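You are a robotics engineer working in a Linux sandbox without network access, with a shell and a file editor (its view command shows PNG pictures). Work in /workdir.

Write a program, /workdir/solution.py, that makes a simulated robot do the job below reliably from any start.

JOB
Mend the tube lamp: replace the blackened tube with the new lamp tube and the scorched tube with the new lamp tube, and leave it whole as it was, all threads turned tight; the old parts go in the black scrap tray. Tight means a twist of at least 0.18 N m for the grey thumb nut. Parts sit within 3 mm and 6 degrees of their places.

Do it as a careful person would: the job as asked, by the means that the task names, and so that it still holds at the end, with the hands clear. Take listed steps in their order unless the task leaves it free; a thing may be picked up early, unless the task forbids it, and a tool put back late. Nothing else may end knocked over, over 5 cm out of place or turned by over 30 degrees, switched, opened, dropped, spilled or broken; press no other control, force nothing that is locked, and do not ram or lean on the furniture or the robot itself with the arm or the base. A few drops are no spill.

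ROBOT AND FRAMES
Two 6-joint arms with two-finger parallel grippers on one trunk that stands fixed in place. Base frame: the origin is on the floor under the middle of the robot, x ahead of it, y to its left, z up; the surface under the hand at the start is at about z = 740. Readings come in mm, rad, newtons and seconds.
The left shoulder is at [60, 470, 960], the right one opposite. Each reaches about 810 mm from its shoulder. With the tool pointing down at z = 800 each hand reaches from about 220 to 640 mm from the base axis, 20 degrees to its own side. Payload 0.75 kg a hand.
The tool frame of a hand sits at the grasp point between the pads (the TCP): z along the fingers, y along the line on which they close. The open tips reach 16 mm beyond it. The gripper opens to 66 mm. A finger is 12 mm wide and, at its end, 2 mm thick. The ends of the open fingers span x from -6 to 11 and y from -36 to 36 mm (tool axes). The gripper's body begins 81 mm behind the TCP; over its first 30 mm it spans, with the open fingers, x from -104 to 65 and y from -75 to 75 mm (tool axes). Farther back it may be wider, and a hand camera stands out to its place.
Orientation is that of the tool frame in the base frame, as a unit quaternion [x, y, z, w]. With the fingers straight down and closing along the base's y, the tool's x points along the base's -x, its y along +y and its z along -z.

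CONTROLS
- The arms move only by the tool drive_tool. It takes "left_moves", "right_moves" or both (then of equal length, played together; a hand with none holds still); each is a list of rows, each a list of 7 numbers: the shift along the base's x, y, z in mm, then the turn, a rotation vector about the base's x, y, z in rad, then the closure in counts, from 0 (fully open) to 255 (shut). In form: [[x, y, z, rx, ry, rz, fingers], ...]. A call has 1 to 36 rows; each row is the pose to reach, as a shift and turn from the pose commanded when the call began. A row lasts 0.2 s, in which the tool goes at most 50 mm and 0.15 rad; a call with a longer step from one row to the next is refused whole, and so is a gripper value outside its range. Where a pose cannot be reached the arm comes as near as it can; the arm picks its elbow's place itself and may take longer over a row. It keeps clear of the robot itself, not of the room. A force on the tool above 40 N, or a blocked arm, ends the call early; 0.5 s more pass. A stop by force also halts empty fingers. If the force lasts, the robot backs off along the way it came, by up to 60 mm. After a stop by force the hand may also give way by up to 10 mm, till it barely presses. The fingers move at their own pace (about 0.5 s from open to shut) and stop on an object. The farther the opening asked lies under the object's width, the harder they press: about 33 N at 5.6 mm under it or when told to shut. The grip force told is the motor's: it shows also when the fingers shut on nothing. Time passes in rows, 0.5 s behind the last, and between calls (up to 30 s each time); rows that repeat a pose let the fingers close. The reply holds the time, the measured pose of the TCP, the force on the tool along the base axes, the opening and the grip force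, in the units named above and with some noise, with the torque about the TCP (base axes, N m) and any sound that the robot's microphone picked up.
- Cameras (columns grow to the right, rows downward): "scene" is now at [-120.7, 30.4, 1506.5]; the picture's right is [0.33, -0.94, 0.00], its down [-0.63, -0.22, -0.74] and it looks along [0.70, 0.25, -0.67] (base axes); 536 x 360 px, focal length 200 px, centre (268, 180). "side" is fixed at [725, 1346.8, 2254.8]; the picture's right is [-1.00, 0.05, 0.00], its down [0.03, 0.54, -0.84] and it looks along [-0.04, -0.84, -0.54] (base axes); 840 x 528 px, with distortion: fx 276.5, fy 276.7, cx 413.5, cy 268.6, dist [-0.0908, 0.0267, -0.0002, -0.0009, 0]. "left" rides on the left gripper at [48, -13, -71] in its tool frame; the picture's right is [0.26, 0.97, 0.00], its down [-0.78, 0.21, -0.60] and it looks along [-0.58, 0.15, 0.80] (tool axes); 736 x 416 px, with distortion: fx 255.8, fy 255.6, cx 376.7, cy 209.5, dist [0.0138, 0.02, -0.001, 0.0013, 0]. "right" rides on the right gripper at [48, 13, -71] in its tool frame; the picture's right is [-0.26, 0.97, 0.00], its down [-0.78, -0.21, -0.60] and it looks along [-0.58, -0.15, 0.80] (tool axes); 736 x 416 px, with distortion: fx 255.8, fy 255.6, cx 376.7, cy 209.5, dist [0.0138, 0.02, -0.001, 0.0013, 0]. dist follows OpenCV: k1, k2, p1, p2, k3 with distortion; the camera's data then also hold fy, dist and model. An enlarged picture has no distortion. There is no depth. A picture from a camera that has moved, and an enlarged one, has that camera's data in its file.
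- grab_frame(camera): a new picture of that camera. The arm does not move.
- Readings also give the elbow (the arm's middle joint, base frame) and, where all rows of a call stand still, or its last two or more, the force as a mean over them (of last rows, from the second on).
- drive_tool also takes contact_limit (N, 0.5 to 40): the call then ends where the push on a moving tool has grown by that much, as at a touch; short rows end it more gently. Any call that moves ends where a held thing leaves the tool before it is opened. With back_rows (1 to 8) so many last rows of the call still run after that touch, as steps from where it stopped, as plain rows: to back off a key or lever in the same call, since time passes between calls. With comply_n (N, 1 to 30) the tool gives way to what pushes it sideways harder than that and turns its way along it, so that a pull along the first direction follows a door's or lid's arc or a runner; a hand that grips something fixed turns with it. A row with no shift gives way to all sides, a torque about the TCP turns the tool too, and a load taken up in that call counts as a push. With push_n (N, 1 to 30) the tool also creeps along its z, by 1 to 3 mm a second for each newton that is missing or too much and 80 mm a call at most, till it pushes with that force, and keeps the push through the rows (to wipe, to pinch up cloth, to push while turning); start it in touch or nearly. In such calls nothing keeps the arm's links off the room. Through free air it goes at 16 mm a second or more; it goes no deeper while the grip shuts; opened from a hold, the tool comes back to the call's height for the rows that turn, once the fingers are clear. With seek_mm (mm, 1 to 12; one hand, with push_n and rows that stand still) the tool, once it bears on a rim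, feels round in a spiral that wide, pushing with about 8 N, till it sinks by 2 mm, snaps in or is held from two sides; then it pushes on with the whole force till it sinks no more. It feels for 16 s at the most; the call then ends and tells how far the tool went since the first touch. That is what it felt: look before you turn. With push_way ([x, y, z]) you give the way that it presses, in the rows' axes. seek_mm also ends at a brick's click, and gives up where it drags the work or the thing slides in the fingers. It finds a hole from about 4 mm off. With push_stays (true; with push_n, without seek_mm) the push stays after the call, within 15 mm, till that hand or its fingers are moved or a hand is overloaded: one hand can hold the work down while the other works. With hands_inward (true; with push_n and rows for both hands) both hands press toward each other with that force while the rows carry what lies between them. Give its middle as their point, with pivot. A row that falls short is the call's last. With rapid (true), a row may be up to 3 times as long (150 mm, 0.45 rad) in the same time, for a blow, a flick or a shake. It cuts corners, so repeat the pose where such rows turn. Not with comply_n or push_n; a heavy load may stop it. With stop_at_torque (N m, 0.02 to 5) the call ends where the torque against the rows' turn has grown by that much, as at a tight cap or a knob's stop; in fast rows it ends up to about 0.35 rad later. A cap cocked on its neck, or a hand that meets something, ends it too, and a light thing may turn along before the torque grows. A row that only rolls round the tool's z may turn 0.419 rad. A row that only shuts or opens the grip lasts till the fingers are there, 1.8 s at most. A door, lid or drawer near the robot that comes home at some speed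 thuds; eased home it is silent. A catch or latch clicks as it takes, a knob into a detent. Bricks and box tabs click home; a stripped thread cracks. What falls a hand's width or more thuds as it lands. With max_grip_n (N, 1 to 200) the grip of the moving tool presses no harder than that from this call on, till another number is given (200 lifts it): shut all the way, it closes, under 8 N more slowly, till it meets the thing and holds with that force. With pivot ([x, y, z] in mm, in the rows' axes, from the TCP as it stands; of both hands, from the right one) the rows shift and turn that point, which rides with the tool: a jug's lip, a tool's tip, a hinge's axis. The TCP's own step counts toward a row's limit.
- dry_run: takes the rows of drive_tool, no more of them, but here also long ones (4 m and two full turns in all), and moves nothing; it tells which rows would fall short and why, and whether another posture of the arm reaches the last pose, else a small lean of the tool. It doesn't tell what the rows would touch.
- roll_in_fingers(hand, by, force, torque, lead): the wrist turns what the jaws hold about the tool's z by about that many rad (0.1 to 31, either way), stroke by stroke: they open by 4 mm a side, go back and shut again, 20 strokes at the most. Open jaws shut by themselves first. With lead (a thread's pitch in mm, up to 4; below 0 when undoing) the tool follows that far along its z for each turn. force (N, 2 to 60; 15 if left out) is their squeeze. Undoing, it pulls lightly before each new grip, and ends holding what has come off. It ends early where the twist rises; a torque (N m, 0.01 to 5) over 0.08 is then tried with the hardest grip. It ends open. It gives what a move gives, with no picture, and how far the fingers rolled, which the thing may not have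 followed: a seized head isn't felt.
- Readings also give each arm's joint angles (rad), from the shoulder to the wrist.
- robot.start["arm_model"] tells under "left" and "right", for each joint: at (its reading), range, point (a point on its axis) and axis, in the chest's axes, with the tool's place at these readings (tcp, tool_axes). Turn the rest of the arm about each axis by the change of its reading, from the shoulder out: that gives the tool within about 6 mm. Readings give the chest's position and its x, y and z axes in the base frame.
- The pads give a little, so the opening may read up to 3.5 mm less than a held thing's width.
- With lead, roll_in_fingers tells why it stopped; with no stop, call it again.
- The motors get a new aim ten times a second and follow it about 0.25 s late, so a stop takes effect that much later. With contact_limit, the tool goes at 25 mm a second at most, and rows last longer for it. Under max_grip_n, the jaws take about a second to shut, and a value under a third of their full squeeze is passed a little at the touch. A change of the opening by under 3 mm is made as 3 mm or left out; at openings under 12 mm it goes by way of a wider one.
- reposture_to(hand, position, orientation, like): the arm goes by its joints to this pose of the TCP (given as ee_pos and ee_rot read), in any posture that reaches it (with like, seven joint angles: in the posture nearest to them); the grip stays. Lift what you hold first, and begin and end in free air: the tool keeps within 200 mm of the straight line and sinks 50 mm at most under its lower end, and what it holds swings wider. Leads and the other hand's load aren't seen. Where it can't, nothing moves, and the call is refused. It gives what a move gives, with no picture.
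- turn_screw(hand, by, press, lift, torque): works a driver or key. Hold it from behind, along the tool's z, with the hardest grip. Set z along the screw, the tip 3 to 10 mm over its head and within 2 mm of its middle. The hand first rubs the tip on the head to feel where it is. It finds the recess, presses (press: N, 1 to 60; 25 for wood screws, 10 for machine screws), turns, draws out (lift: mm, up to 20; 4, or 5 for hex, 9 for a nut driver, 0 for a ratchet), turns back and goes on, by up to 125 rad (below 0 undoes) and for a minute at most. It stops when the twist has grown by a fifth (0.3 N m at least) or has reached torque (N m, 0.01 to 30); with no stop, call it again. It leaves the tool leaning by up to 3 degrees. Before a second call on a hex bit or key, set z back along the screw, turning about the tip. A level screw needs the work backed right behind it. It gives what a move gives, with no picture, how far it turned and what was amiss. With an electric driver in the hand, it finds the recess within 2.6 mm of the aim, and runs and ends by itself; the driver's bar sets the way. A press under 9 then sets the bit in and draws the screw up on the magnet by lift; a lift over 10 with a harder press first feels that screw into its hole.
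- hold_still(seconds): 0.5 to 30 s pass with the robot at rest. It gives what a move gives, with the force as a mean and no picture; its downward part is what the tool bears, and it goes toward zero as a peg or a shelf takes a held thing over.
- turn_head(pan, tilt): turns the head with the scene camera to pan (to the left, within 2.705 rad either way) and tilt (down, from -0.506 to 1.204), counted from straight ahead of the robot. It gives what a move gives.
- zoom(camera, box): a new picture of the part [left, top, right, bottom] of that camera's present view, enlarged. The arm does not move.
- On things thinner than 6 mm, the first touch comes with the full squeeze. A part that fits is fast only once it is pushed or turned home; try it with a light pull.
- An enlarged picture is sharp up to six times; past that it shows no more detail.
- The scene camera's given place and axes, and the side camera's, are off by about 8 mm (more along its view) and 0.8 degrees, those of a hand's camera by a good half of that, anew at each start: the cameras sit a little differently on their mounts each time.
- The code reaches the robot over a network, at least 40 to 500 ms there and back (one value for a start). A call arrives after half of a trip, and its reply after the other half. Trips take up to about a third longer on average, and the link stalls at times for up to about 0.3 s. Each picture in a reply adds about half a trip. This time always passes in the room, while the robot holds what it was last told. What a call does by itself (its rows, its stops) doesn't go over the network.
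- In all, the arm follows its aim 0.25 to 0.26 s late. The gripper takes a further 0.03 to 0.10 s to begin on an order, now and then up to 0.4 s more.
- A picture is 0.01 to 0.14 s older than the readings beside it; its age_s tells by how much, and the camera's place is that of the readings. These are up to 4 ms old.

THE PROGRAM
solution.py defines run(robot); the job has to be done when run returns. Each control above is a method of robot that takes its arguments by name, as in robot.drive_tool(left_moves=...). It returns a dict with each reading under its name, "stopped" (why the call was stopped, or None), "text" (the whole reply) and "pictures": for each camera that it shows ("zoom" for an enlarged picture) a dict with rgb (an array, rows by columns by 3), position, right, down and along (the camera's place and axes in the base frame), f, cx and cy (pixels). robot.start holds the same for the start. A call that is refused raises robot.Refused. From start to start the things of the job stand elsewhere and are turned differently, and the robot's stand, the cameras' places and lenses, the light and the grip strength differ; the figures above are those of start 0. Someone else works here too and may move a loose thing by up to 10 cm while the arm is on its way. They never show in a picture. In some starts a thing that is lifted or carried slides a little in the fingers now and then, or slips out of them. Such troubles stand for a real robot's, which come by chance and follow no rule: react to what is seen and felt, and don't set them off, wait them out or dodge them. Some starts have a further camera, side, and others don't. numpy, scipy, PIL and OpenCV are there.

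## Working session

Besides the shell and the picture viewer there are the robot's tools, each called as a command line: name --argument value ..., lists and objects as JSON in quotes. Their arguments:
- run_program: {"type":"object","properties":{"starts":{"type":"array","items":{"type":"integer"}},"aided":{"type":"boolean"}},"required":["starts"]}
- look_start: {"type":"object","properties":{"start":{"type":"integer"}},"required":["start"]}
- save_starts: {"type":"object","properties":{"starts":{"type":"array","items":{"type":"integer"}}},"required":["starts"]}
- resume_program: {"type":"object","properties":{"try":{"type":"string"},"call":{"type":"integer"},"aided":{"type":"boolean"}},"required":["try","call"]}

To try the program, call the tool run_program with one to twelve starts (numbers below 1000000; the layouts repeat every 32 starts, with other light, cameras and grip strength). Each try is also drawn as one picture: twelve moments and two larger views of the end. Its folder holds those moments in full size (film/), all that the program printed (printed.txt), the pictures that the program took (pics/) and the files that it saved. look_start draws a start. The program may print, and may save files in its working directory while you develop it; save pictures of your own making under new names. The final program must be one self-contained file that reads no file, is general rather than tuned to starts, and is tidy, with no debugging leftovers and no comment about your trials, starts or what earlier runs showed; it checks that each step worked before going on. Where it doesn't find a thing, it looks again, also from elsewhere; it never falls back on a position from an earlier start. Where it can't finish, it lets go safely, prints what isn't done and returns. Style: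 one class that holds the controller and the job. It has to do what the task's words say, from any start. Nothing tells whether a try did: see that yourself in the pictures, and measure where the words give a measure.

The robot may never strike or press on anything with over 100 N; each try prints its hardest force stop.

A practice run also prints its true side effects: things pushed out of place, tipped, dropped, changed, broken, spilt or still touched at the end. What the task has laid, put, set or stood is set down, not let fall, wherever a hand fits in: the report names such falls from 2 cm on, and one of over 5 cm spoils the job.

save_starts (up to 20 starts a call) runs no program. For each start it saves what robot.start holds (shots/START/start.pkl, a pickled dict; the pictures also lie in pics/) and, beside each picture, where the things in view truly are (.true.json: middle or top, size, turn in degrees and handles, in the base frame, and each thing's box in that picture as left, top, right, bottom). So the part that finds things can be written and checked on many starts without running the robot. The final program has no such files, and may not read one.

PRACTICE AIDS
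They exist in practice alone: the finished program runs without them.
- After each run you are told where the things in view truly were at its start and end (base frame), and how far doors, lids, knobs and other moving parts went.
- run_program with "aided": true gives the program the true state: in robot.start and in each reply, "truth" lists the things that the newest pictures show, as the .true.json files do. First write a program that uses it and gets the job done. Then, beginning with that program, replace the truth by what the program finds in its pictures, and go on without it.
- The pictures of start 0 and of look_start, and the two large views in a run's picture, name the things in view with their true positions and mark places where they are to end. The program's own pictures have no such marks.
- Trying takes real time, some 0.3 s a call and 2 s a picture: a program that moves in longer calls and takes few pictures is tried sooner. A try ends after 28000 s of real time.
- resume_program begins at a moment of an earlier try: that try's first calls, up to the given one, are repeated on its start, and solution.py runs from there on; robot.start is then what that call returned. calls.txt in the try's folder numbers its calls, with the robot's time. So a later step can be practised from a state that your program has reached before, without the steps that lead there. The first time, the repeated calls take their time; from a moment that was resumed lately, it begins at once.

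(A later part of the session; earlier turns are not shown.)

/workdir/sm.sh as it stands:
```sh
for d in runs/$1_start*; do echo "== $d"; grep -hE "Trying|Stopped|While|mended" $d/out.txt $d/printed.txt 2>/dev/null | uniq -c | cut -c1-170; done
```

run_program --starts '[388,391,395,397,398,399,400,403,410,411,413,414]' --aided true

```text
start 388: the program ran to its end; ended at 1624 s after 826 calls; force stops 0; side effects: none; picture: runs/065_start388/film.png
truly, at the start (base frame, mm): tube lamp middle [420.0, 34.0, 799.0], turned -89.0 degrees; lamp hood middle [387.0, 33.0, 851.0], turned -89.0 degrees; lamp tube middle [443.0, 624.0, 762.0], turned -122.0 degrees; lamp tube middle [412.0, 575.0, 762.0], turned -122.0 degrees; grey thumb nut middle [384.0, 155.0, 855.0], turned -89.0 degrees; grey thumb nut middle [389.0, -89.0, 855.0], turned -89.0 degrees; black scrap tray top [484.0, -189.0, 744.0], turned -91.0 degrees; black scrap tray middle [484.0, -189.0, 755.0], turned -91.0 degrees
truly, at the end (base frame, mm): tube lamp middle [421.0, 37.0, 799.0], turned -87.0 degrees; lamp hood middle [388.0, 36.0, 851.0], turned -87.0 degrees; lamp tube middle [407.0, 111.0, 806.0], turned -87.0 degrees; lamp tube middle [411.0, 11.0, 806.0], turned -87.0 degrees; grey thumb nut middle [383.0, 157.0, 855.0], turned 60.0 degrees; grey thumb nut middle [394.0, -86.0, 855.0], turned 48.0 degrees; blackened tube middle [487.0, -163.0, 753.0], turned 89.0 degrees; scorched tube middle [487.0, -212.0, 753.0], turned 89.0 degrees; black scrap tray top [484.0, -189.0, 744.0], turned -91.0 degrees; blue tube tray middle [431.0, 598.0, 752.0], turned -122.0 degrees

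start 391: the program ran to its end; ended at 2046 s after 958 calls; force stops 0; side effects: none; picture: runs/065_start391/film.png
truly, at the start (base frame, mm): tube lamp middle [462.0, -77.0, 799.0], turned -89.0 degrees; lamp hood middle [429.0, -78.0, 851.0], turned -89.0 degrees; lamp tube middle [468.0, 530.0, 762.0], turned -107.0 degrees; lamp tube middle [451.0, 475.0, 762.0], turned -107.0 degrees; grey thumb nut middle [427.0, 44.0, 855.0], turned -89.0 degrees; grey thumb nut middle [432.0, -200.0, 855.0], turned -89.0 degrees; black scrap tray top [525.0, -326.0, 744.0], turned -76.0 degrees; blue tube tray middle [463.0, 501.0, 752.0], turned -107.0 degrees; black scrap tray middle [525.0, -326.0, 755.0], turned -76.0 degrees
truly, at the end (base frame, mm): tube lamp middle [461.0, -78.0, 799.0], turned -88.0 degrees; lamp hood middle [427.0, -78.0, 851.0], turned -88.0 degrees; lamp tube middle [446.0, -3.0, 806.0], turned -88.0 degrees; lamp tube middle [450.0, -103.0, 806.0], turned -88.0 degrees; grey thumb nut middle [422.0, 43.0, 855.0], turned 41.0 degrees; grey thumb nut middle [433.0, -201.0, 855.0], turned 67.0 degrees; blackened tube middle [516.0, -294.0, 753.0], turned 103.0 degrees; scorched tube middle [528.0, -341.0, 753.0], turned 103.0 degrees; black scrap tray top [524.0, -324.0, 744.0], turned -76.0 degrees; blue tube tray middle [463.0, 501.0, 752.0], turned -107.0 degrees
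truly, parts that move: pink mailer left inner wall turns from 90 (shut) to 0 (open) degrees: 0 at the start, 0 to 0 on the way, 0 at the end

start 395: the program ran to its end; ended at 2751 s after 1216 calls; force stops 1, the hardest at 40 N; side effects: none; picture: runs/065_start395/film.png
truly, at the start (base frame, mm): tube lamp middle [465.0, 119.0, 799.0], turned -142.0 degrees; lamp hood middle [444.0, 145.0, 851.0], turned -142.0 degrees; lamp tube middle [525.0, 524.0, 762.0], turned -104.0 degrees; lamp tube middle [510.0, 468.0, 762.0], turned -104.0 degrees; grey thumb nut middle [541.0, 220.0, 855.0], turned -142.0 degrees; grey thumb nut middle [348.0, 70.0, 855.0], turned -142.0 degrees; black scrap tray top [532.0, -279.0, 744.0], turned -103.0 degrees; black scrap tray middle [532.0, -279.0, 755.0], turned -103.0 degrees
truly, at the end (base frame, mm): tube lamp middle [478.0, 93.0, 799.0], turned -160.0 degrees; lamp hood middle [466.0, 123.0, 851.0], turned -160.0 degrees; lamp tube middle [544.0, 130.0, 806.0], turned -160.0 degrees; lamp tube middle [450.0, 95.0, 806.0], turned -160.0 degrees; grey thumb nut middle [581.0, 166.0, 859.0], turned -121.0 degrees; blackened tube middle [541.0, -255.0, 753.0], turned 77.0 degrees; scorched tube middle [527.0, -301.0, 753.0], turned 78.0 degrees; black scrap tray top [532.0, -279.0, 744.0], turned -103.0 degrees; blue tube tray middle [521.0, 495.0, 752.0], turned -104.0 degrees
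truly, parts that move: pink mailer left inner wall turns from 90 (shut) to 0 (open) degrees: 0 at the start, 0 to 0 on the way, 0 at the end

start 397: the program ran to its end; ended at 1525 s after 817 calls; force stops 0; side effects: none; picture: runs/065_start397/film.png
truly, at the start (base frame, mm): tube lamp middle [420.0, 31.0, 799.0], turned -79.0 degrees; lamp hood middle [388.0, 25.0, 851.0], turned -79.0 degrees; lamp tube middle [443.0, 428.0, 762.0], turned -98.0 degrees; lamp tube middle [435.0, 370.0, 762.0], turned -98.0 degrees; grey thumb nut middle [365.0, 145.0, 855.0], turned -79.0 degrees; grey thumb nut middle [410.0, -95.0, 855.0], turned -79.0 degrees; black scrap tray top [437.0, -354.0, 744.0], turned -72.0 degrees; black scrap tray middle [437.0, -354.0, 755.0], turned -72.0 degrees
truly, at the end (base frame, mm): tube lamp middle [412.0, 25.0, 799.0], turned -83.0 degrees; lamp hood middle [380.0, 21.0, 851.0], turned -83.0 degrees; lamp tube middle [392.0, 98.0, 806.0], turned -83.0 degrees; lamp tube middle [404.0, -1.0, 806.0], turned -83.0 degrees; grey thumb nut middle [365.0, 143.0, 855.0], turned 65.0 degrees; grey thumb nut middle [394.0, -100.0, 855.0], turned 56.0 degrees; blackened tube middle [430.0, -323.0, 753.0], turned 108.0 degrees; scorched tube middle [445.0, -367.0, 753.0], turned 107.0 degrees; black scrap tray top [437.0, -353.0, 744.0], turned -72.0 degrees; blue tube tray middle [442.0, 399.0, 752.0], turned -98.0 degrees; black scrap tray middle [437.0, -353.0, 755.0], turned -72.0 degrees
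truly, parts that move: pink mailer left inner wall turns from 90 (shut) to 0 (open) degrees: 0 at the start, 0 to 0 on the way, 0 at the end

start 398: the program ran to its end; ended at 1613 s after 788 calls; force stops 0; side effects: none; picture: runs/065_start398/film.png
truly, at the start (base frame, mm): tube lamp middle [487.0, 156.0, 799.0], turned -85.0 degrees; lamp hood middle [454.0, 153.0, 851.0], turned -85.0 degrees; lamp tube middle [440.0, 623.0, 762.0], turned -65.0 degrees; lamp tube middle [464.0, 571.0, 762.0], turned -65.0 degrees; grey thumb nut middle [444.0, 275.0, 855.0], turned -85.0 degrees; grey thumb nut middle [464.0, 31.0, 855.0], turned -85.0 degrees; black scrap tray top [385.0, -227.0, 744.0], turned -79.0 degrees; black scrap tray middle [385.0, -227.0, 755.0], turned -79.0 degrees
truly, at the end (base frame, mm): tube lamp middle [489.0, 157.0, 799.0], turned -87.0 degrees; lamp hood middle [455.0, 155.0, 851.0], turned -87.0 degrees; lamp tube middle [473.0, 231.0, 806.0], turned -87.0 degrees; lamp tube middle [479.0, 131.0, 806.0], turned -87.0 degrees; grey thumb nut middle [449.0, 277.0, 855.0], turned 69.0 degrees; grey thumb nut middle [463.0, 33.0, 855.0], turned 74.0 degrees; blackened tube middle [385.0, -206.0, 753.0], turned -79.0 degrees; scorched tube middle [393.0, -254.0, 753.0], turned -79.0 degrees; black scrap tray top [385.0, -227.0, 744.0], turned -79.0 degrees; blue tube tray middle [455.0, 599.0, 752.0], turned -65.0 degrees
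truly, parts that move: pink mailer left inner wall turns from 90 (shut) to 0 (open) degrees: 0 at the start, 0 to 0 on the way, 0 at the end

start 399: the program ran to its end; ended at 1686 s after 800 calls; force stops 0; side effects: none; picture: runs/065_start399/film.png
truly, at the start (base frame, mm): tube lamp middle [432.0, 109.0, 799.0], turned -106.0 degrees; lamp hood middle [400.0, 118.0, 851.0], turned -106.0 degrees; lamp tube middle [413.0, 574.0, 762.0], turned -97.0 degrees; lamp tube middle [406.0, 516.0, 762.0], turned -97.0 degrees; grey thumb nut middle [435.0, 235.0, 855.0], turned -106.0 degrees; grey thumb nut middle [365.0, 1.0, 855.0], turned -106.0 degrees; black scrap tray top [486.0, -213.0, 744.0], turned -66.0 degrees; black scrap tray middle [486.0, -213.0, 755.0], turned -66.0 degrees
truly, at the end (base frame, mm): tube lamp middle [425.0, 113.0, 799.0], turned -105.0 degrees; lamp hood middle [394.0, 122.0, 851.0], turned -105.0 degrees; lamp tube middle [434.0, 189.0, 806.0], turned -105.0 degrees; lamp tube middle [408.0, 92.0, 806.0], turned -105.0 degrees; grey thumb nut middle [425.0, 240.0, 855.0], turned 23.0 degrees; grey thumb nut middle [362.0, 4.0, 855.0], turned 41.0 degrees; blackened tube middle [481.0, -190.0, 753.0], turned 115.0 degrees; scorched tube middle [503.0, -234.0, 753.0], turned 114.0 degrees; black scrap tray top [486.0, -213.0, 744.0], turned -66.0 degrees; blue tube tray middle [413.0, 545.0, 752.0], turned -97.0 degrees

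start 400: the program ran to its end; ended at 1596 s after 815 calls; force stops 0; side effects: none; picture: runs/065_start400/film.png
truly, at the start (base frame, mm): tube lamp middle [432.0, 111.0, 799.0], turned -125.0 degrees; lamp hood middle [405.0, 130.0, 851.0], turned -125.0 degrees; lamp tube middle [452.0, 671.0, 762.0], turned -92.0 degrees; lamp tube middle [450.0, 613.0, 762.0], turned -92.0 degrees; grey thumb nut middle [475.0, 230.0, 855.0], turned -125.0 degrees; grey thumb nut middle [335.0, 30.0, 855.0], turned -125.0 degrees; black scrap tray top [417.0, -186.0, 744.0], turned -65.0 degrees; black scrap tray middle [417.0, -186.0, 755.0], turned -65.0 degrees; tube lamp leaflet middle [767.0, 288.0, 873.0], turned -101.0 degrees; blue tube tray middle [455.0, 642.0, 752.0], turned -92.0 degrees
truly, at the end (base frame, mm): tube lamp middle [438.0, 124.0, 799.0], turned -121.0 degrees; lamp hood middle [411.0, 141.0, 851.0], turned -121.0 degrees; lamp tube middle [467.0, 194.0, 806.0], turned -121.0 degrees; lamp tube middle [415.0, 108.0, 806.0], turned -121.0 degrees; grey thumb nut middle [346.0, 37.0, 855.0], turned 6.0 degrees; blackened tube middle [411.0, -165.0, 753.0], turned 115.0 degrees; scorched tube middle [433.0, -208.0, 753.0], turned 115.0 degrees; black scrap tray top [417.0, -186.0, 744.0], turned -65.0 degrees; blue tube tray middle [455.0, 642.0, 752.0], turned -92.0 degrees
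truly, parts that move: pink mailer left inner wall turns from 90 (shut) to 0 (open) degrees: 0 at the start, 0 to 0 on the way, 0 at the end

start 403: the program ran to its end; ended at 1446 s after 794 calls; force stops 0; side effects: none; picture: runs/065_start403/film.png
truly, at the start (base frame, mm): tube lamp middle [458.0, 93.0, 799.0], turned -118.0 degrees; lamp hood middle [428.0, 108.0, 851.0], turned -118.0 degrees; lamp tube middle [423.0, 583.0, 762.0], turned -106.0 degrees; lamp tube middle [407.0, 527.0, 762.0], turned -106.0 degrees; grey thumb nut middle [485.0, 216.0, 855.0], turned -118.0 degrees; grey thumb nut middle [372.0, 0.0, 855.0], turned -118.0 degrees; black scrap tray top [401.0, -174.0, 744.0], turned -99.0 degrees; black scrap tray middle [401.0, -174.0, 755.0], turned -99.0 degrees; blue tube tray middle [418.0, 554.0, 752.0], turned -106.0 degrees
truly, at the end (base frame, mm): tube lamp middle [448.0, 90.0, 799.0], turned -113.0 degrees; lamp hood middle [418.0, 102.0, 851.0], turned -112.0 degrees; grey thumb nut middle [464.0, 215.0, 855.0], turned 21.0 degrees; grey thumb nut middle [371.0, -10.0, 855.0], turned 28.0 degrees; blackened tube middle [406.0, -146.0, 753.0], turned 82.0 degrees; scorched tube middle [397.0, -198.0, 753.0], turned -99.0 degrees; black scrap tray top [401.0, -174.0, 744.0], turned -99.0 degrees; blue tube tray middle [418.0, 554.0, 752.0], turned -106.0 degrees

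start 410: the program ran to its end; ended at 1507 s after 810 calls; force stops 0; side effects: none; picture: runs/065_start410/film.png
truly, at the start (base frame, mm): tube lamp middle [468.0, 71.0, 799.0], turned -68.0 degrees; lamp hood middle [438.0, 59.0, 851.0], turned -68.0 degrees; lamp tube middle [501.0, 535.0, 762.0], turned -114.0 degrees; lamp tube middle [477.0, 482.0, 762.0], turned -114.0 degrees; grey thumb nut middle [392.0, 172.0, 855.0], turned -68.0 degrees; grey thumb nut middle [483.0, -55.0, 855.0], turned -68.0 degrees; black scrap tray top [414.0, -325.0, 744.0], turned -102.0 degrees; black scrap tray middle [414.0, -325.0, 755.0], turned -102.0 degrees; tube lamp leaflet middle [774.0, 186.0, 873.0], turned -88.0 degrees; blue tube tray middle [492.0, 507.0, 752.0], turned -114.0 degrees
truly, at the end (base frame, mm): tube lamp middle [465.0, 64.0, 799.0], turned -72.0 degrees; lamp hood middle [433.0, 53.0, 851.0], turned -72.0 degrees; lamp tube middle [430.0, 131.0, 806.0], turned -72.0 degrees; lamp tube middle [462.0, 36.0, 806.0], turned -72.0 degrees; grey thumb nut middle [395.0, 169.0, 855.0], turned 84.0 degrees; grey thumb nut middle [472.0, -62.0, 855.0], turned 86.0 degrees; blackened tube middle [420.0, -303.0, 753.0], turned -101.0 degrees; scorched tube middle [412.0, -349.0, 753.0], turned -101.0 degrees; black scrap tray top [414.0, -325.0, 744.0], turned -102.0 degrees; blue tube tray middle [492.0, 507.0, 752.0], turned -114.0 degrees; black scrap tray middle [414.0, -325.0, 755.0], turned -102.0 degrees
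truly, parts that move: pink mailer left inner wall turns from 90 (shut) to 0 (open) degrees: 0 at the start, 0 to 0 on the way, 0 at the end

start 411: the program ran to its end; ended at 1798 s after 867 calls; force stops 0; side effects: none; picture: runs/065_start411/film.png
truly, at the start (base frame, mm): tube lamp middle [462.0, 141.0, 799.0], turned -48.0 degrees; lamp hood middle [438.0, 119.0, 851.0], turned -48.0 degrees; lamp tube middle [491.0, 520.0, 762.0], turned -89.0 degrees; lamp tube middle [492.0, 462.0, 762.0], turned -89.0 degrees; grey thumb nut middle [355.0, 209.0, 855.0], turned -48.0 degrees; grey thumb nut middle [520.0, 29.0, 855.0], turned -48.0 degrees; black scrap tray top [533.0, -261.0, 744.0], turned -58.0 degrees; black scrap tray middle [533.0, -261.0, 755.0], turned -58.0 degrees
truly, at the end (base frame, mm): tube lamp middle [468.0, 134.0, 799.0], turned -54.0 degrees; lamp hood middle [440.0, 115.0, 851.0], turned -55.0 degrees; lamp tube middle [415.0, 188.0, 806.0], turned -54.0 degrees; lamp tube middle [473.0, 107.0, 806.0], turned -54.0 degrees; grey thumb nut middle [370.0, 214.0, 855.0], turned 108.0 degrees; grey thumb nut middle [512.0, 16.0, 855.0], turned 110.0 degrees; blackened tube middle [524.0, -244.0, 753.0], turned 123.0 degrees; scorched tube middle [550.0, -283.0, 753.0], turned 123.0 degrees; black scrap tray top [533.0, -261.0, 744.0], turned -58.0 degrees; blue tube tray middle [495.0, 491.0, 752.0], turned -89.0 degrees
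truly, parts that move: pink mailer left inner wall turns from 90 (shut) to 0 (open) degrees: 0 at the start, 0 to 0 on the way, 0 at the end

start 413: the program ran to its end; ended at 1711 s after 905 calls; force stops 0; side effects: none; picture: runs/065_start413/film.png
truly, at the start (base frame, mm): tube lamp middle [474.0, 156.0, 799.0], turned -56.0 degrees; lamp hood middle [447.0, 137.0, 851.0], turned -56.0 degrees; lamp tube middle [511.0, 474.0, 762.0], turned -102.0 degrees; lamp tube middle [500.0, 417.0, 762.0], turned -102.0 degrees; grey thumb nut middle [379.0, 239.0, 855.0], turned -56.0 degrees; grey thumb nut middle [514.0, 36.0, 855.0], turned -56.0 degrees; black scrap tray top [539.0, -336.0, 744.0], turned -123.0 degrees; black scrap tray middle [539.0, -336.0, 755.0], turned -123.0 degrees
truly, at the end (base frame, mm): tube lamp middle [472.0, 150.0, 799.0], turned -60.0 degrees; lamp hood middle [444.0, 133.0, 851.0], turned -61.0 degrees; grey thumb nut middle [383.0, 240.0, 855.0], turned 77.0 degrees; grey thumb nut middle [503.0, 28.0, 855.0], turned 95.0 degrees; blackened tube middle [553.0, -315.0, 753.0], turned 57.0 degrees; scorched tube middle [526.0, -357.0, 753.0], turned 57.0 degrees; black scrap tray top [539.0, -336.0, 744.0], turned -123.0 degrees; blue tube tray middle [509.0, 445.0, 752.0], turned -102.0 degrees

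start 414: the program ran to its end; ended at 1707 s after 878 calls; force stops 0; side effects: none; picture: runs/065_start414/film.png
truly, at the start (base frame, mm): tube lamp middle [478.0, 72.0, 799.0], turned -42.0 degrees; lamp hood middle [456.0, 47.0, 851.0], turned -42.0 degrees; lamp tube middle [483.0, 632.0, 762.0], turned -105.0 degrees; lamp tube middle [468.0, 575.0, 762.0], turned -105.0 degrees; grey thumb nut middle [366.0, 129.0, 855.0], turned -42.0 degrees; grey thumb nut middle [547.0, -34.0, 855.0], turned -42.0 degrees; black scrap tray top [484.0, -232.0, 744.0], turned -66.0 degrees; black scrap tray middle [484.0, -232.0, 755.0], turned -66.0 degrees
truly, at the end (base frame, mm): tube lamp middle [478.0, 69.0, 799.0], turned -47.0 degrees; lamp hood middle [455.0, 46.0, 851.0], turned -47.0 degrees; lamp tube middle [419.0, 116.0, 806.0], turned -47.0 degrees; lamp tube middle [487.0, 42.0, 806.0], turned -47.0 degrees; grey thumb nut middle [371.0, 136.0, 855.0], turned 114.0 degrees; grey thumb nut middle [536.0, -44.0, 855.0], turned 118.0 degrees; blackened tube middle [477.0, -212.0, 753.0], turned 115.0 degrees; scorched tube middle [501.0, -255.0, 753.0], turned 114.0 degrees; black scrap tray top [484.0, -232.0, 744.0], turned -66.0 degrees; blue tube tray middle [479.0, 603.0, 752.0], turned -104.0 degrees
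truly, parts that move: pink mailer left inner wall turns from 90 (shut) to 0 (open) degrees: 0 at the start, 0 to 0 on the way, 0 at the end
```

```bash
cd /workdir && bash sm.sh 065
```

```text
== runs/065_start388
      1 The lamp is mended.
== runs/065_start391
      1 The lamp is mended.
== runs/065_start395
      2 Trying again: the left arm was stopped
      1 Trying again: the reflector slipped out of the fingers
      1 Trying again: the reflector doesn't sit in its place
      1 Trying again: the reflector has gone from its place
      1 Trying again: the hood doesn't go down
      1 Trying again: the hood needs a better grip
      2 Trying again: the nut doesn't take the thread
      1 Trying again: the fingers missed the nut
      1 Trying again: the nut is on its stud
      1 Trying again: the fingers don't get round the lamp
      1 Trying again: the fingers missed the nut
      1 Trying again: the nut is on its stud
      1 Trying again: the left arm was stopped
      1 Stopped because a step failed again and again. Not done: close the lamp; put the lamp back in its place.
== runs/065_start397
      1 The lamp is mended.
== runs/065_start398
      1 The lamp is mended.
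== runs/065_start399
      1 The lamp is mended.
== runs/065_start400
      1 The lamp is mended.
== runs/065_start403
      1 The lamp is mended.
== runs/065_start410
      1 The lamp is mended.
== runs/065_start411
      1 The lamp is mended.
== runs/065_start413
      1 Trying again: the hood slipped out of the fingers
      1 The lamp is mended.
== runs/065_start414
      1 Trying again: the right arm was stopped
      1 The lamp is mended.
```

```bash
cd /workdir && wc -l src/*.py && wc runs/065_start395/out.txt && cut -c1-220 runs/065_start395/out.txt | head -150
```

```text
   265 src/a_geo.py
   283 src/b_vision.py
   177 src/c_models.py
   396 src/d_ctl.py
   267 src/e_find.py
   189 src/f_plan.py
   731 src/g_job.py
  2308 total
  570  9774 49313 runs/065_start395/out.txt
left camera [ 44.5 -13.7 -67.1] 0.99 61
right camera [ 49.7  12.8 -68.5] 1.0 71
[-1.4 -0.7  0.7  3.9  0.1  1.2] [-0.7 -0.2  0.   1.5  1.5 -1.3] [442.3 143.7] -142.4456620923853 21
CHECKPOINT survey 68 126.9
plan None [690. 320.] 21.0 20.948551261340832
CHECKPOINT arrange_bench 68 126.9
  [71] l fix lamp share 0.92 sup 74 sc 48 cov 0.20 sp 0.8 moved [ 0.1 -0.2  0.8] [0.  0.2 0.3]
  [73] l fix lamp share 0.86 sup 43 sc 28 cov 0.12 sp 1.8 moved [-0.3  0.8  0.1] [-0.1 -0.1  0. ]
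  [75] l fix lamp share 0.90 sup 43 sc 29 cov 0.12 sp 1.9 moved [ 0.2 -0.5  0.2] [-0.  0.  0.]
[75] l closed in t=147 p=[-0.3 -0.1  0.3] F=[ 1.  -1.4  2.8] Tz=0.02 w=44.0 f=0.0
  [77] l refine lamp share 0.91 sup 111 sc 72 cov 0.31 sp 0.2 moved [ 0.8 -0.4 -0.4] [ 0.1 -0.  -0.3]
[80] l undone 0.93 t=160 p=[-1.5  1.2 20.4] F=[12.7 -6.2 -2.4] Tz=0.01 w=24.4 f=21.8
  [83] l refine lamp share 0.91 sup 100 sc 64 cov 0.28 sp 0.3 moved [-0.3 -0.4  0.1] [ 0.  -0.1  0.1]
[86] l undone 1.86 t=174 p=[-1.4  0.8 20.3] F=[ 6.8 -4.1 -1.8] Tz=0.01 w=24.4 f=22.5
  [89] l refine lamp share 0.90 sup 99 sc 63 cov 0.27 sp 0.3 moved [-0.2  0.2 -0.1] [ 0. -0.  0.]
[92] l undone 2.78 t=190 p=[-1.7  0.7 21.8] F=[ 5.1 -2.4 -2. ] Tz=-0.03 w=24.4 f=22.1
  [95] l refine lamp share 0.91 sup 114 sc 74 cov 0.32 sp 0.2 moved [-0.1 -0.2  0.1] [-0.1  0.1 -0.1]
[97] l undone 3.71 t=203 p=[-2.2  0.7 22. ] F=[ 5.6 -3.   0.4] Tz=-0.04 w=24.6 f=22.5
  [100] l refine lamp share 0.91 sup 117 sc 75 cov 0.32 sp 0.2 moved [0.2 0.2 0. ] [ 0.1 -0.  -0. ]
[102] l undone 4.64 t=216 p=[-1.6  0.5 23.7] F=[10.2 -5.9  0.5] Tz=-0.02 w=24.9 f=22.1
[104] l pulled: gap 0.1 rise 1.1 share 0.90 46 1.3 t=218 p=[-4.5 -0.  24.8] F=[  1.7  -0.4 -11.9] Tz=0.03 w=24.9 f=22.6
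  [108] l refine lamp share 0.93 sup 121 sc 79 cov 0.33 sp 0.2 moved [-0.4  1.1 -0.1] [0.  0.  0.1]
[111] l undone 5.57 t=235 p=[-1.7  0.6 24.7] F=[11.5 -6.8 -1.5] Tz=0.03 w=24.9 f=22.3
[113] l pulled: gap -0.2 rise 1.4 share 0.88 43 1.3 t=237 p=[-4.9 -0.3 26.1] F=[ -2.1   1.1 -10.4] Tz=-0.01 w=24.9 f=22.6
  [117] l refine lamp share 0.91 sup 118 sc 76 cov 0.33 sp 0.2 moved [ 0.6 -0.7 -0.1] [-0.  0. -0.]
[119] l undone 6.49 t=252 p=[-2.3  0.8 24.9] F=[11.6 -5.7 -0.2] Tz=-0.03 w=25.1 f=22.2
[121] l pulled: gap 5.6 rise 5.6 share 0.86 43 1.4 t=254 p=[-2.7  0.6 30.5] F=[ 0.7  0.4 -3.6] Tz=0.02 w=25.1 f=22.7
[123] l pulled: gap 22.0 rise 21.9 share 0.84 49 0.4 t=257 p=[-1.8  0.7 46.8] F=[ 1.9 -1.2 -3. ] Tz=0.02 w=25.1 f=22.6
nut place [520. 630.] 15.0 180.0
  [127] l held nut share 0.94 sup 41 sc 29 cov 0.68 sp 0.3 moved [-0.   0.2  0.7] [ 0.2  0.1 -0. ]
[129] l down 1 t=274 p=[ 0.7  0.4 -1.9] F=[-3.1  0.1 12.6] Tz=0.01 w=25.1 f=23.7
  [136] l fix lamp share 0.94 sup 144 sc 98 cov 0.40 sp 0.3 moved [-0.4  0.4 -0.4] [-0.2  0.  -0.2]
  [138] l fix lamp share 0.90 sup 108 sc 64 cov 0.30 sp 0.7 moved [ 0.8 -2.3  4.4] [-0.8  0.1  0.1]
  [140] l fix lamp share 0.81 sup 85 sc 47 cov 0.24 sp 0.9 moved [ 0.4 -3.6 -0.4] [ 0.4 -0.3  0. ]
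[141] l closed in t=300 p=[-0.  -0.8  0.2] F=[ 6.1 -8.  -2.5] Tz=0.02 w=44.0 f=0.0
  [143] l refine lamp share 0.80 sup 41 sc 16 cov 0.11 sp 1.1 moved [-1.2 -0.4 -2.4] [0.5 0.6 0.2]
[146] l undone 0.93 t=312 p=[-3.8  2.  19.8] F=[ 2.  -3.5 -1. ] Tz=-0.04 w=24.4 f=22.2
  [149] l refine lamp share 0.75 sup 38 sc 11 cov 0.10 sp 1.2 moved [-0.7 -1.8  0.3] [-0.  -0.  -1.1]
[152] l undone 1.86 t=327 p=[-4.6  1.  20.8] F=[ 0.9 -0.5 -0.3] Tz=-0.05 w=24.2 f=21.8
  [155] l refine lamp share 0.73 sup 37 sc 12 cov 0.10 sp 1.2 moved [ 1.2 -1.7 -0. ] [-0.   0.  -0.3]
[158] l undone 2.78 t=342 p=[-4.9 -0.5 22.3] F=[ 1.5 -0.9  1.5] Tz=-0.06 w=24.2 f=22.4
  [161] l refine lamp share 0.71 sup 37 sc 10 cov 0.10 sp 1.2 moved [ 2.1 -1.5  0. ] [ 0.   0.  -0.4]
[164] l undone 3.71 t=357 p=[-4.6 -0.7 23.1] F=[-2.2  4.2  0.5] Tz=-0.04 w=24.2 f=22.5
  [167] l refine lamp share 0.73 sup 38 sc 13 cov 0.10 sp 1.1 moved [ 2.4 -0.4 -0.2] [0.  0.  0.2]
[170] l undone 4.64 t=371 p=[-4.6  1.3 24.9] F=[ 0.4 -1.7  1.7] Tz=-0.03 w=24.9 f=22.8
[172] l pulled: gap 1.8 rise 3.9 share 0.86 43 2.3 t=373 p=[-4.6  2.6 28.8] F=[  1.8  -0.2 -10.2] Tz=-0.01 w=24.9 f=22.9
  [176] l refine lamp share 0.75 sup 39 sc 13 cov 0.11 sp 1.3 moved [ 1.2 -1.   0.1] [-0.  -0.  -0.6]
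[179] l undone 5.57 t=390 p=[-4.1 -0.8 25.2] F=[ 0.8 -3.4  0.5] Tz=-0.03 w=24.6 f=21.8
[181] l pulled: gap 2.3 rise 2.8 share 0.86 42 2.3 t=392 p=[-5.   0.4 28. ] F=[ -1.3   1.6 -11.6] Tz=0.01 w=24.6 f=21.5
[183] l pulled: gap 2.4 rise 9.2 share 0.85 41 2.3 t=395 p=[-5.9  4.  34.5] F=[  2.2  -1.5 -14. ] Tz=-0.04 w=24.6 f=22.0
  [187] l refine lamp share 0.73 sup 38 sc 13 cov 0.10 sp 1.1 moved [ 2.7 -0.1 -0.1] [0.  0.  0.3]
[190] l undone 6.49 t=412 p=[-4.9  1.9 24.9] F=[-0.1 -0.1  1.2] Tz=-0.02 w=25.1 f=22.3
[192] l pulled: gap 9.5 rise 6.8 share 0.81 42 2.2 t=414 p=[-1.9  1.2 31.8] F=[ 1.  -1.3 -3.4] Tz=-0.02 w=25.1 f=22.6
[194] l pulled: gap 25.1 rise 22.8 share 0.90 45 2.6 t=417 p=[-2.1 -1.  47.8] F=[ 1.  -1.  -3.6] Tz=-0.01 w=25.1 f=22.3
nut place [400. 630.] 15.0 255.0
  [198] l held nut share 0.95 sup 42 sc 26 cov 0.68 sp 0.2 moved [-3.6  0.1 -1.1] [ 0.1  0.2 -0. ]
[200] l down 1 t=435 p=[-2.4  0.2 -2.3] F=[-5.8 -2.6 10.6] Tz=0.09 w=25.1 f=23.0
CHECKPOINT nuts 204 444.1
  [207] l fix lamp share 0.86 sup 142 sc 89 cov 0.38 sp 0.8 moved [ 1.1  3.2 -1.8] [ 0.3 -0.1 -0.9]
  [209] l fix lamp share 0.88 sup 110 sc 67 cov 0.29 sp 0.8 moved [ 0.3 -0.7  0.2] [-0.   0.1 -0. ]
  [211] l fix lamp share 0.65 sup 67 sc 30 cov 0.18 sp 1.2 moved [-0.2  0.   0.1] [ 0.  -0.3 -0.2]
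[211] l closed in t=458 p=[0.6 0.5 0.4] F=[0.6 0.1 1.9] Tz=-0.09 w=40.9 f=0.0
[212] l grasped hood t=462 p=[ -3.3   0.1 136.3] F=[-2.6  1.3  2.1] Tz=0.06 w=17.4 f=33.0
  [214] l held hood share 0.85 sup 45 sc 30 cov 0.21 sp 1.1 moved [-0.8 -0.1  0.4] [0.1 0.1 0.1]
      loose 39.8 1.00 tight -17.1 0.14
  [217] l held hood share 1.00 sup 59 sc 40 cov 0.26 sp 0.8 moved [ 3.2 -0.   0.5] [ -0.1 -11.6  -0.5]
    <219> left hand out of reach, approached as far as the arm can: row 4 (row 4: joint 2 at its end (1 is at the shoulder); short by 3.0 mm and 0.0 rad)
Trying again: the left arm was stopped
      loose 39.1 1.00 tight 1.2 0.44
  [228] l held hood share 1.00 sup 59 sc 39 cov 0.25 sp 0.7 moved [ 0.2 -0.1 -6.9] [-0.  -1.1  0.2]
    <230> left hand out of reach, approached as far as the arm can: row 4 (row 4: joint 2 at its end (1 is at the shoulder); short by 3.0 mm and 0.0 rad)
Trying again: the left arm was stopped
      loose 41.9 1.00 tight 37.7 0.95
  [239] l held hood share 1.00 sup 59 sc 42 cov 0.26 sp 0.7 moved [ 0.6 -0.2  0.1] [-0.4 -1.4  0.3]
[241] l down 1 t=525 p=[ 4.7  4.9 -4.8] F=[ 3.3 -2.   4.6] Tz=-0.04 w=17.4 f=33.2
  [248] l fix lamp share 0.80 sup 163 sc 94 cov 0.30 sp 0.3 moved [-2.7 -0.4  1.1] [-0.2  0.3  0.4]
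  [250] l fix lamp share 0.88 sup 179 sc 112 cov 0.31 sp 0.6 moved [-1.3  0.7 -0.5] [-0.  -0.3 -0.4]
  [252] l fix lamp share 0.87 sup 150 sc 93 cov 0.27 sp 0.3 moved [-0.2 -0.1  0.2] [ 0.1 -0.1  0.1]
[253] l closed in t=556 p=[1.2 0.  0.1] F=[-7.6  3.6  0.8] Tz=0.08 w=29.5 f=0.0
[254] l grasped reflector t=558 p=[ -4.1  -0.1 105.8] F=[-8.6  5.4  0.9] Tz=0.09 w=7.3 f=33.0
      loose 37.9 0.90 tight 35.6 0.88
  [256] l held reflector share 0.88 sup 55 sc 36 cov 0.27 sp 0.3 moved [ 2.3  0.1 -1.1] [0.4 0.1 0.5]
      loose 36.7 0.88 tight 33.5 0.87
  [259] l held reflector share 0.87 sup 56 sc 34 cov 0.27 sp 0.3 moved [-0.1  0.1 -0.2] [-0.4  1.3 -0.1]
[261] l down 1 t=580 p=[-3.4 -1.3 -2.4] F=[ 1.9 -0.5  8.5] Tz=0.01 w=7.7 f=33.8
CHECKPOINT open_up 265 590.9
  [268] l fix lamp share 0.90 sup 319 sc 217 cov 0.40 sp 0.2 moved [ 1.5 -1.5 -0.9] [-0.2  0.2  0. ]
shades [ 98.   98.   96.  244.  250.  254.  114.2  79.5  58.  249.5 255.  255. ]
  [273] r fix lamp share 0.90 sup 475 sc 324 cov 0.76 sp 0.2 moved [ 0.6  0.5 -0.1] [ 0.3 -0.3 -0.4]
holder 0 [ -2. 118.] (0, 38, 90) 27.0 0.31
  [275] r refine lamp share 0.88 sup 174 sc 116 cov 0.22 sp 0.1 moved [-0.4 -0.2  0.3] [-0.  -0.1  0. ]
[282] r holding t=632 p=[-0.3 -0.   0.1] F=[-5.4  2.  27.4] Tz=0.13 w=0.0 f=25.0
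  [285] l fix lamp share 0.91 sup 248 sc 167 cov 0.31 sp 0.1 moved [-0.7 -0.5 -0.6] [-0.3  0.5  0.5]
      gap 28.0
  [287] l fix lamp share 0.82 sup 149 sc 93 cov 0.18 sp 0.2 moved [-0.1  0.1  0.4] [ 0.  -0.1 -0.1]
      gap 28.0
  [289] l fix lamp share 0.83 sup 138 sc 79 cov 0.17 sp 0.2 moved [-0.  -0.2  0.1] [ 0.  -0.  -0.1]
      gap 27.0
      gap 27.0
      gap 28.0
      gap 28.0
[293] l closed in t=659 p=[-1.4 -2.   0.4] F=[-0.3 -2.   6.1] Tz=0.14 w=42.9 f=0.1
    <294> heard: pop
[294] l grasped blackened tube t=660 p=[  0.2 -14.2  10.7] F=[ 2.8 -2.4  5.3] Tz=0.0 w=30.8 f=32.8
      gap 31.0
      loose 28.4 0.93 tight 26.7 0.89
  [296] l held blackened tube share 0.89 sup 41 sc 27 cov 0.31 sp 0.6 moved [ 0.  -0.4 -0.2] [ 0.2 -0.3  0.1]
  [297] l refine lamp share 0.87 sup 55 sc 36 cov 0.09 sp 0.6 moved [0.3 0.7 0.1] [ 0.1  0.1 -0.1]
[297] l pulled [ -0.4 -22.9  -6.8] t=663 p=[-75.3  48.5  70.1] F=[ 6.3 -3.6 -3.9] Tz=-0.02 w=30.8 f=32.5
   TRUTH pulled ([450.0, 122.0, 799.0], -145.0) [([-292.0, -286.0, -37.0], -104.0, 90), ([-25.0, -11.0, 7.0], -145.0, 90), ([-248.0, -249.0, -37.0], -104.0, 90), ([75.0, -11.0, 7.0], -145.0, 90)]
      gap 33.0
      gap 30.0
  [306] l held blackened tube share 0.88 sup 49 sc 32 cov 0.35 sp 0.5 moved [-0.1 -0.6 -0.1] [-0.2 -0.2  0.2]
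  [308] r offered share 0.94 sup 106 sc 75 cov 0.83 sp 2.0 moved [-1.3 -4.7 -1.3] [1.8 1.3 0.7]
  [310] r offered share 0.96 sup 115 sc 82 cov 0.85 sp 1.3 moved [0.2 1.1 0.3] [-0.5  0.7  0. ]
[312] r at glass t=706 p=[-1.   0.8  0.7] F=[8.  5.9 1.1] Tz=0.2 w=56.1 f=0.1
      loose 60.2 0.89 tight 55.3 0.87
  [317] r held blackened tube share 0.89 sup 88 sc 60 cov 0.62 sp 1.2 moved [ 0.1  2.2 -1.5] [ 1. -0.  0.]
  [319] r find scrap tray share 1.00 sup 63 sc 56 cov 0.70 sp 1.5 moved [ 1.9 -0.1 -1.4] [ 0. -0. -0.]
      loose 51.5 0.82 tight 49.0 0.83
  [321] r held blackened tube share 0.83 sup 81 sc 49 cov 0.57 sp 1.1 moved [0.  0.2 0.4] [-0.6  0.3 -0.1]
[323] r down 1 t=740 p=[-1.2  2.  -2.5] F=[-1.2 -1.4  6.4] Tz=-0.09 w=26.2 f=12.4
  [329] r find scrap tray share 0.97 sup 90 sc 76 cov 0.98 sp 0.3 moved [-1.5 -0.9  1.1] [-0.3  0.   0.2]
   in the tray [-25.4 -75.4  14.7 -25.5  77.6  16.5]
  [333] l fix new tube share 0.92 sup 77 sc 50 cov 0.54 sp 0.8 moved [-3.8 -2.2  1.9] [-0.2  0.1  0.3]
  [335] l fix new tube share 0.93 sup 64 sc 38 cov 0.44 sp 0.6 moved [ 0.3 -1.1  1.6] [-0.2 -0.3 -0.1]
  [337] l fix new tube share 0.88 sup 74 sc 45 cov 0.52 sp 0.5 moved [ 0.1  0.7 -0.1] [-1.  -2.6  0.4]
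[338] l closed in t=771 p=[-0.1  1.2  0.4] F=[-6.1 -1.   2. ] Tz=0.1 w=43.8 f=0.0
[339] l grasped new tube t=773 p=[ -1.4 -13.7  11.1] F=[-2.8 -1.   1.3] Tz=-0.01 w=31.2 f=33.1
      loose 29.1 0.89 tight 28.0 0.89
  [341] l held new tube share 0.89 sup 49 sc 28 cov 0.37 sp 0.5 moved [0.1 0.1 0.3] [0.  0.3 0.9]
  [345] r fix lamp share 0.91 sup 426 sc 294 cov 0.74 sp 0.2 moved [ 1.1  0.3 -0.3] [ 0.2 -0.4 -0.2]
holder 0 [ -2. 126.] (0, 38, 90) 29.0 0.3
  [347] r refine lamp share 0.94 sup 140 sc 97 cov 0.19 sp 0.2 moved [-0.7 -0.3  0.7] [-0.1 -0.2 -0. ]
[352] r holding t=804 p=[-1.5 -0.1 -0.5] F=[ 4.7  0.  27.7] Tz=-0.04 w=0.0 f=23.6
  [354] l fix lamp share 0.97 sup 95 sc 65 cov 0.14 sp 0.2 moved [-0.8 -0.8 -0.5] [-0.1  0.6  0.5]
      gap 33.0
      loose 19.9 0.77 tight 18.9 0.77
  [356] l held new tube share 0.77 sup 36 sc 19 cov 0.29 sp 0.7 moved [0.3 0.4 0.1] [-0.   0.2  0.6]
  [357] l refine lamp share 0.90 sup 140 sc 90 cov 0.20 sp 0.1 moved [0.3 0.1 0.4] [-0.3  0.   0.1]
      gap 32.0
      gap 32.0
      gap 33.0
      loose 21.8 0.77 tight 20.1 0.77
  [361] l held new tube share 0.77 sup 36 sc 20 cov 0.29 sp 0.7 moved [ 0.2  0.2 -0.3] [0.1 0.2 0.6]
  [362] l refine lamp share 0.83 sup 79 sc 51 cov 0.12 sp 0.4 moved [ 0.  -0.6 -0.1] [ 0.2 -0.2  0.2]
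      loose 22.3 0.83 tight 20.9 0.79
  [365] l held new tube share 0.79 sup 37 sc 21 cov 0.29 sp 0.6 moved [ 0.3  0.1 -0.1] [-0.1  0.2  0.5]
  [366] l refine lamp share 0.77 sup 66 sc 42 cov 0.10 sp 0.4 moved [ 0.2 -0.1 -0.3] [-0.1  0.   0.2]
[366] l entering [ -0.1 -13.7  -0.5] aim [0. 0. 0.] t=826 p=[-75.5  56.8  76.5] F=[-6.   4.4  0.7] Tz=0.04 w=31.0 f=32.5
```

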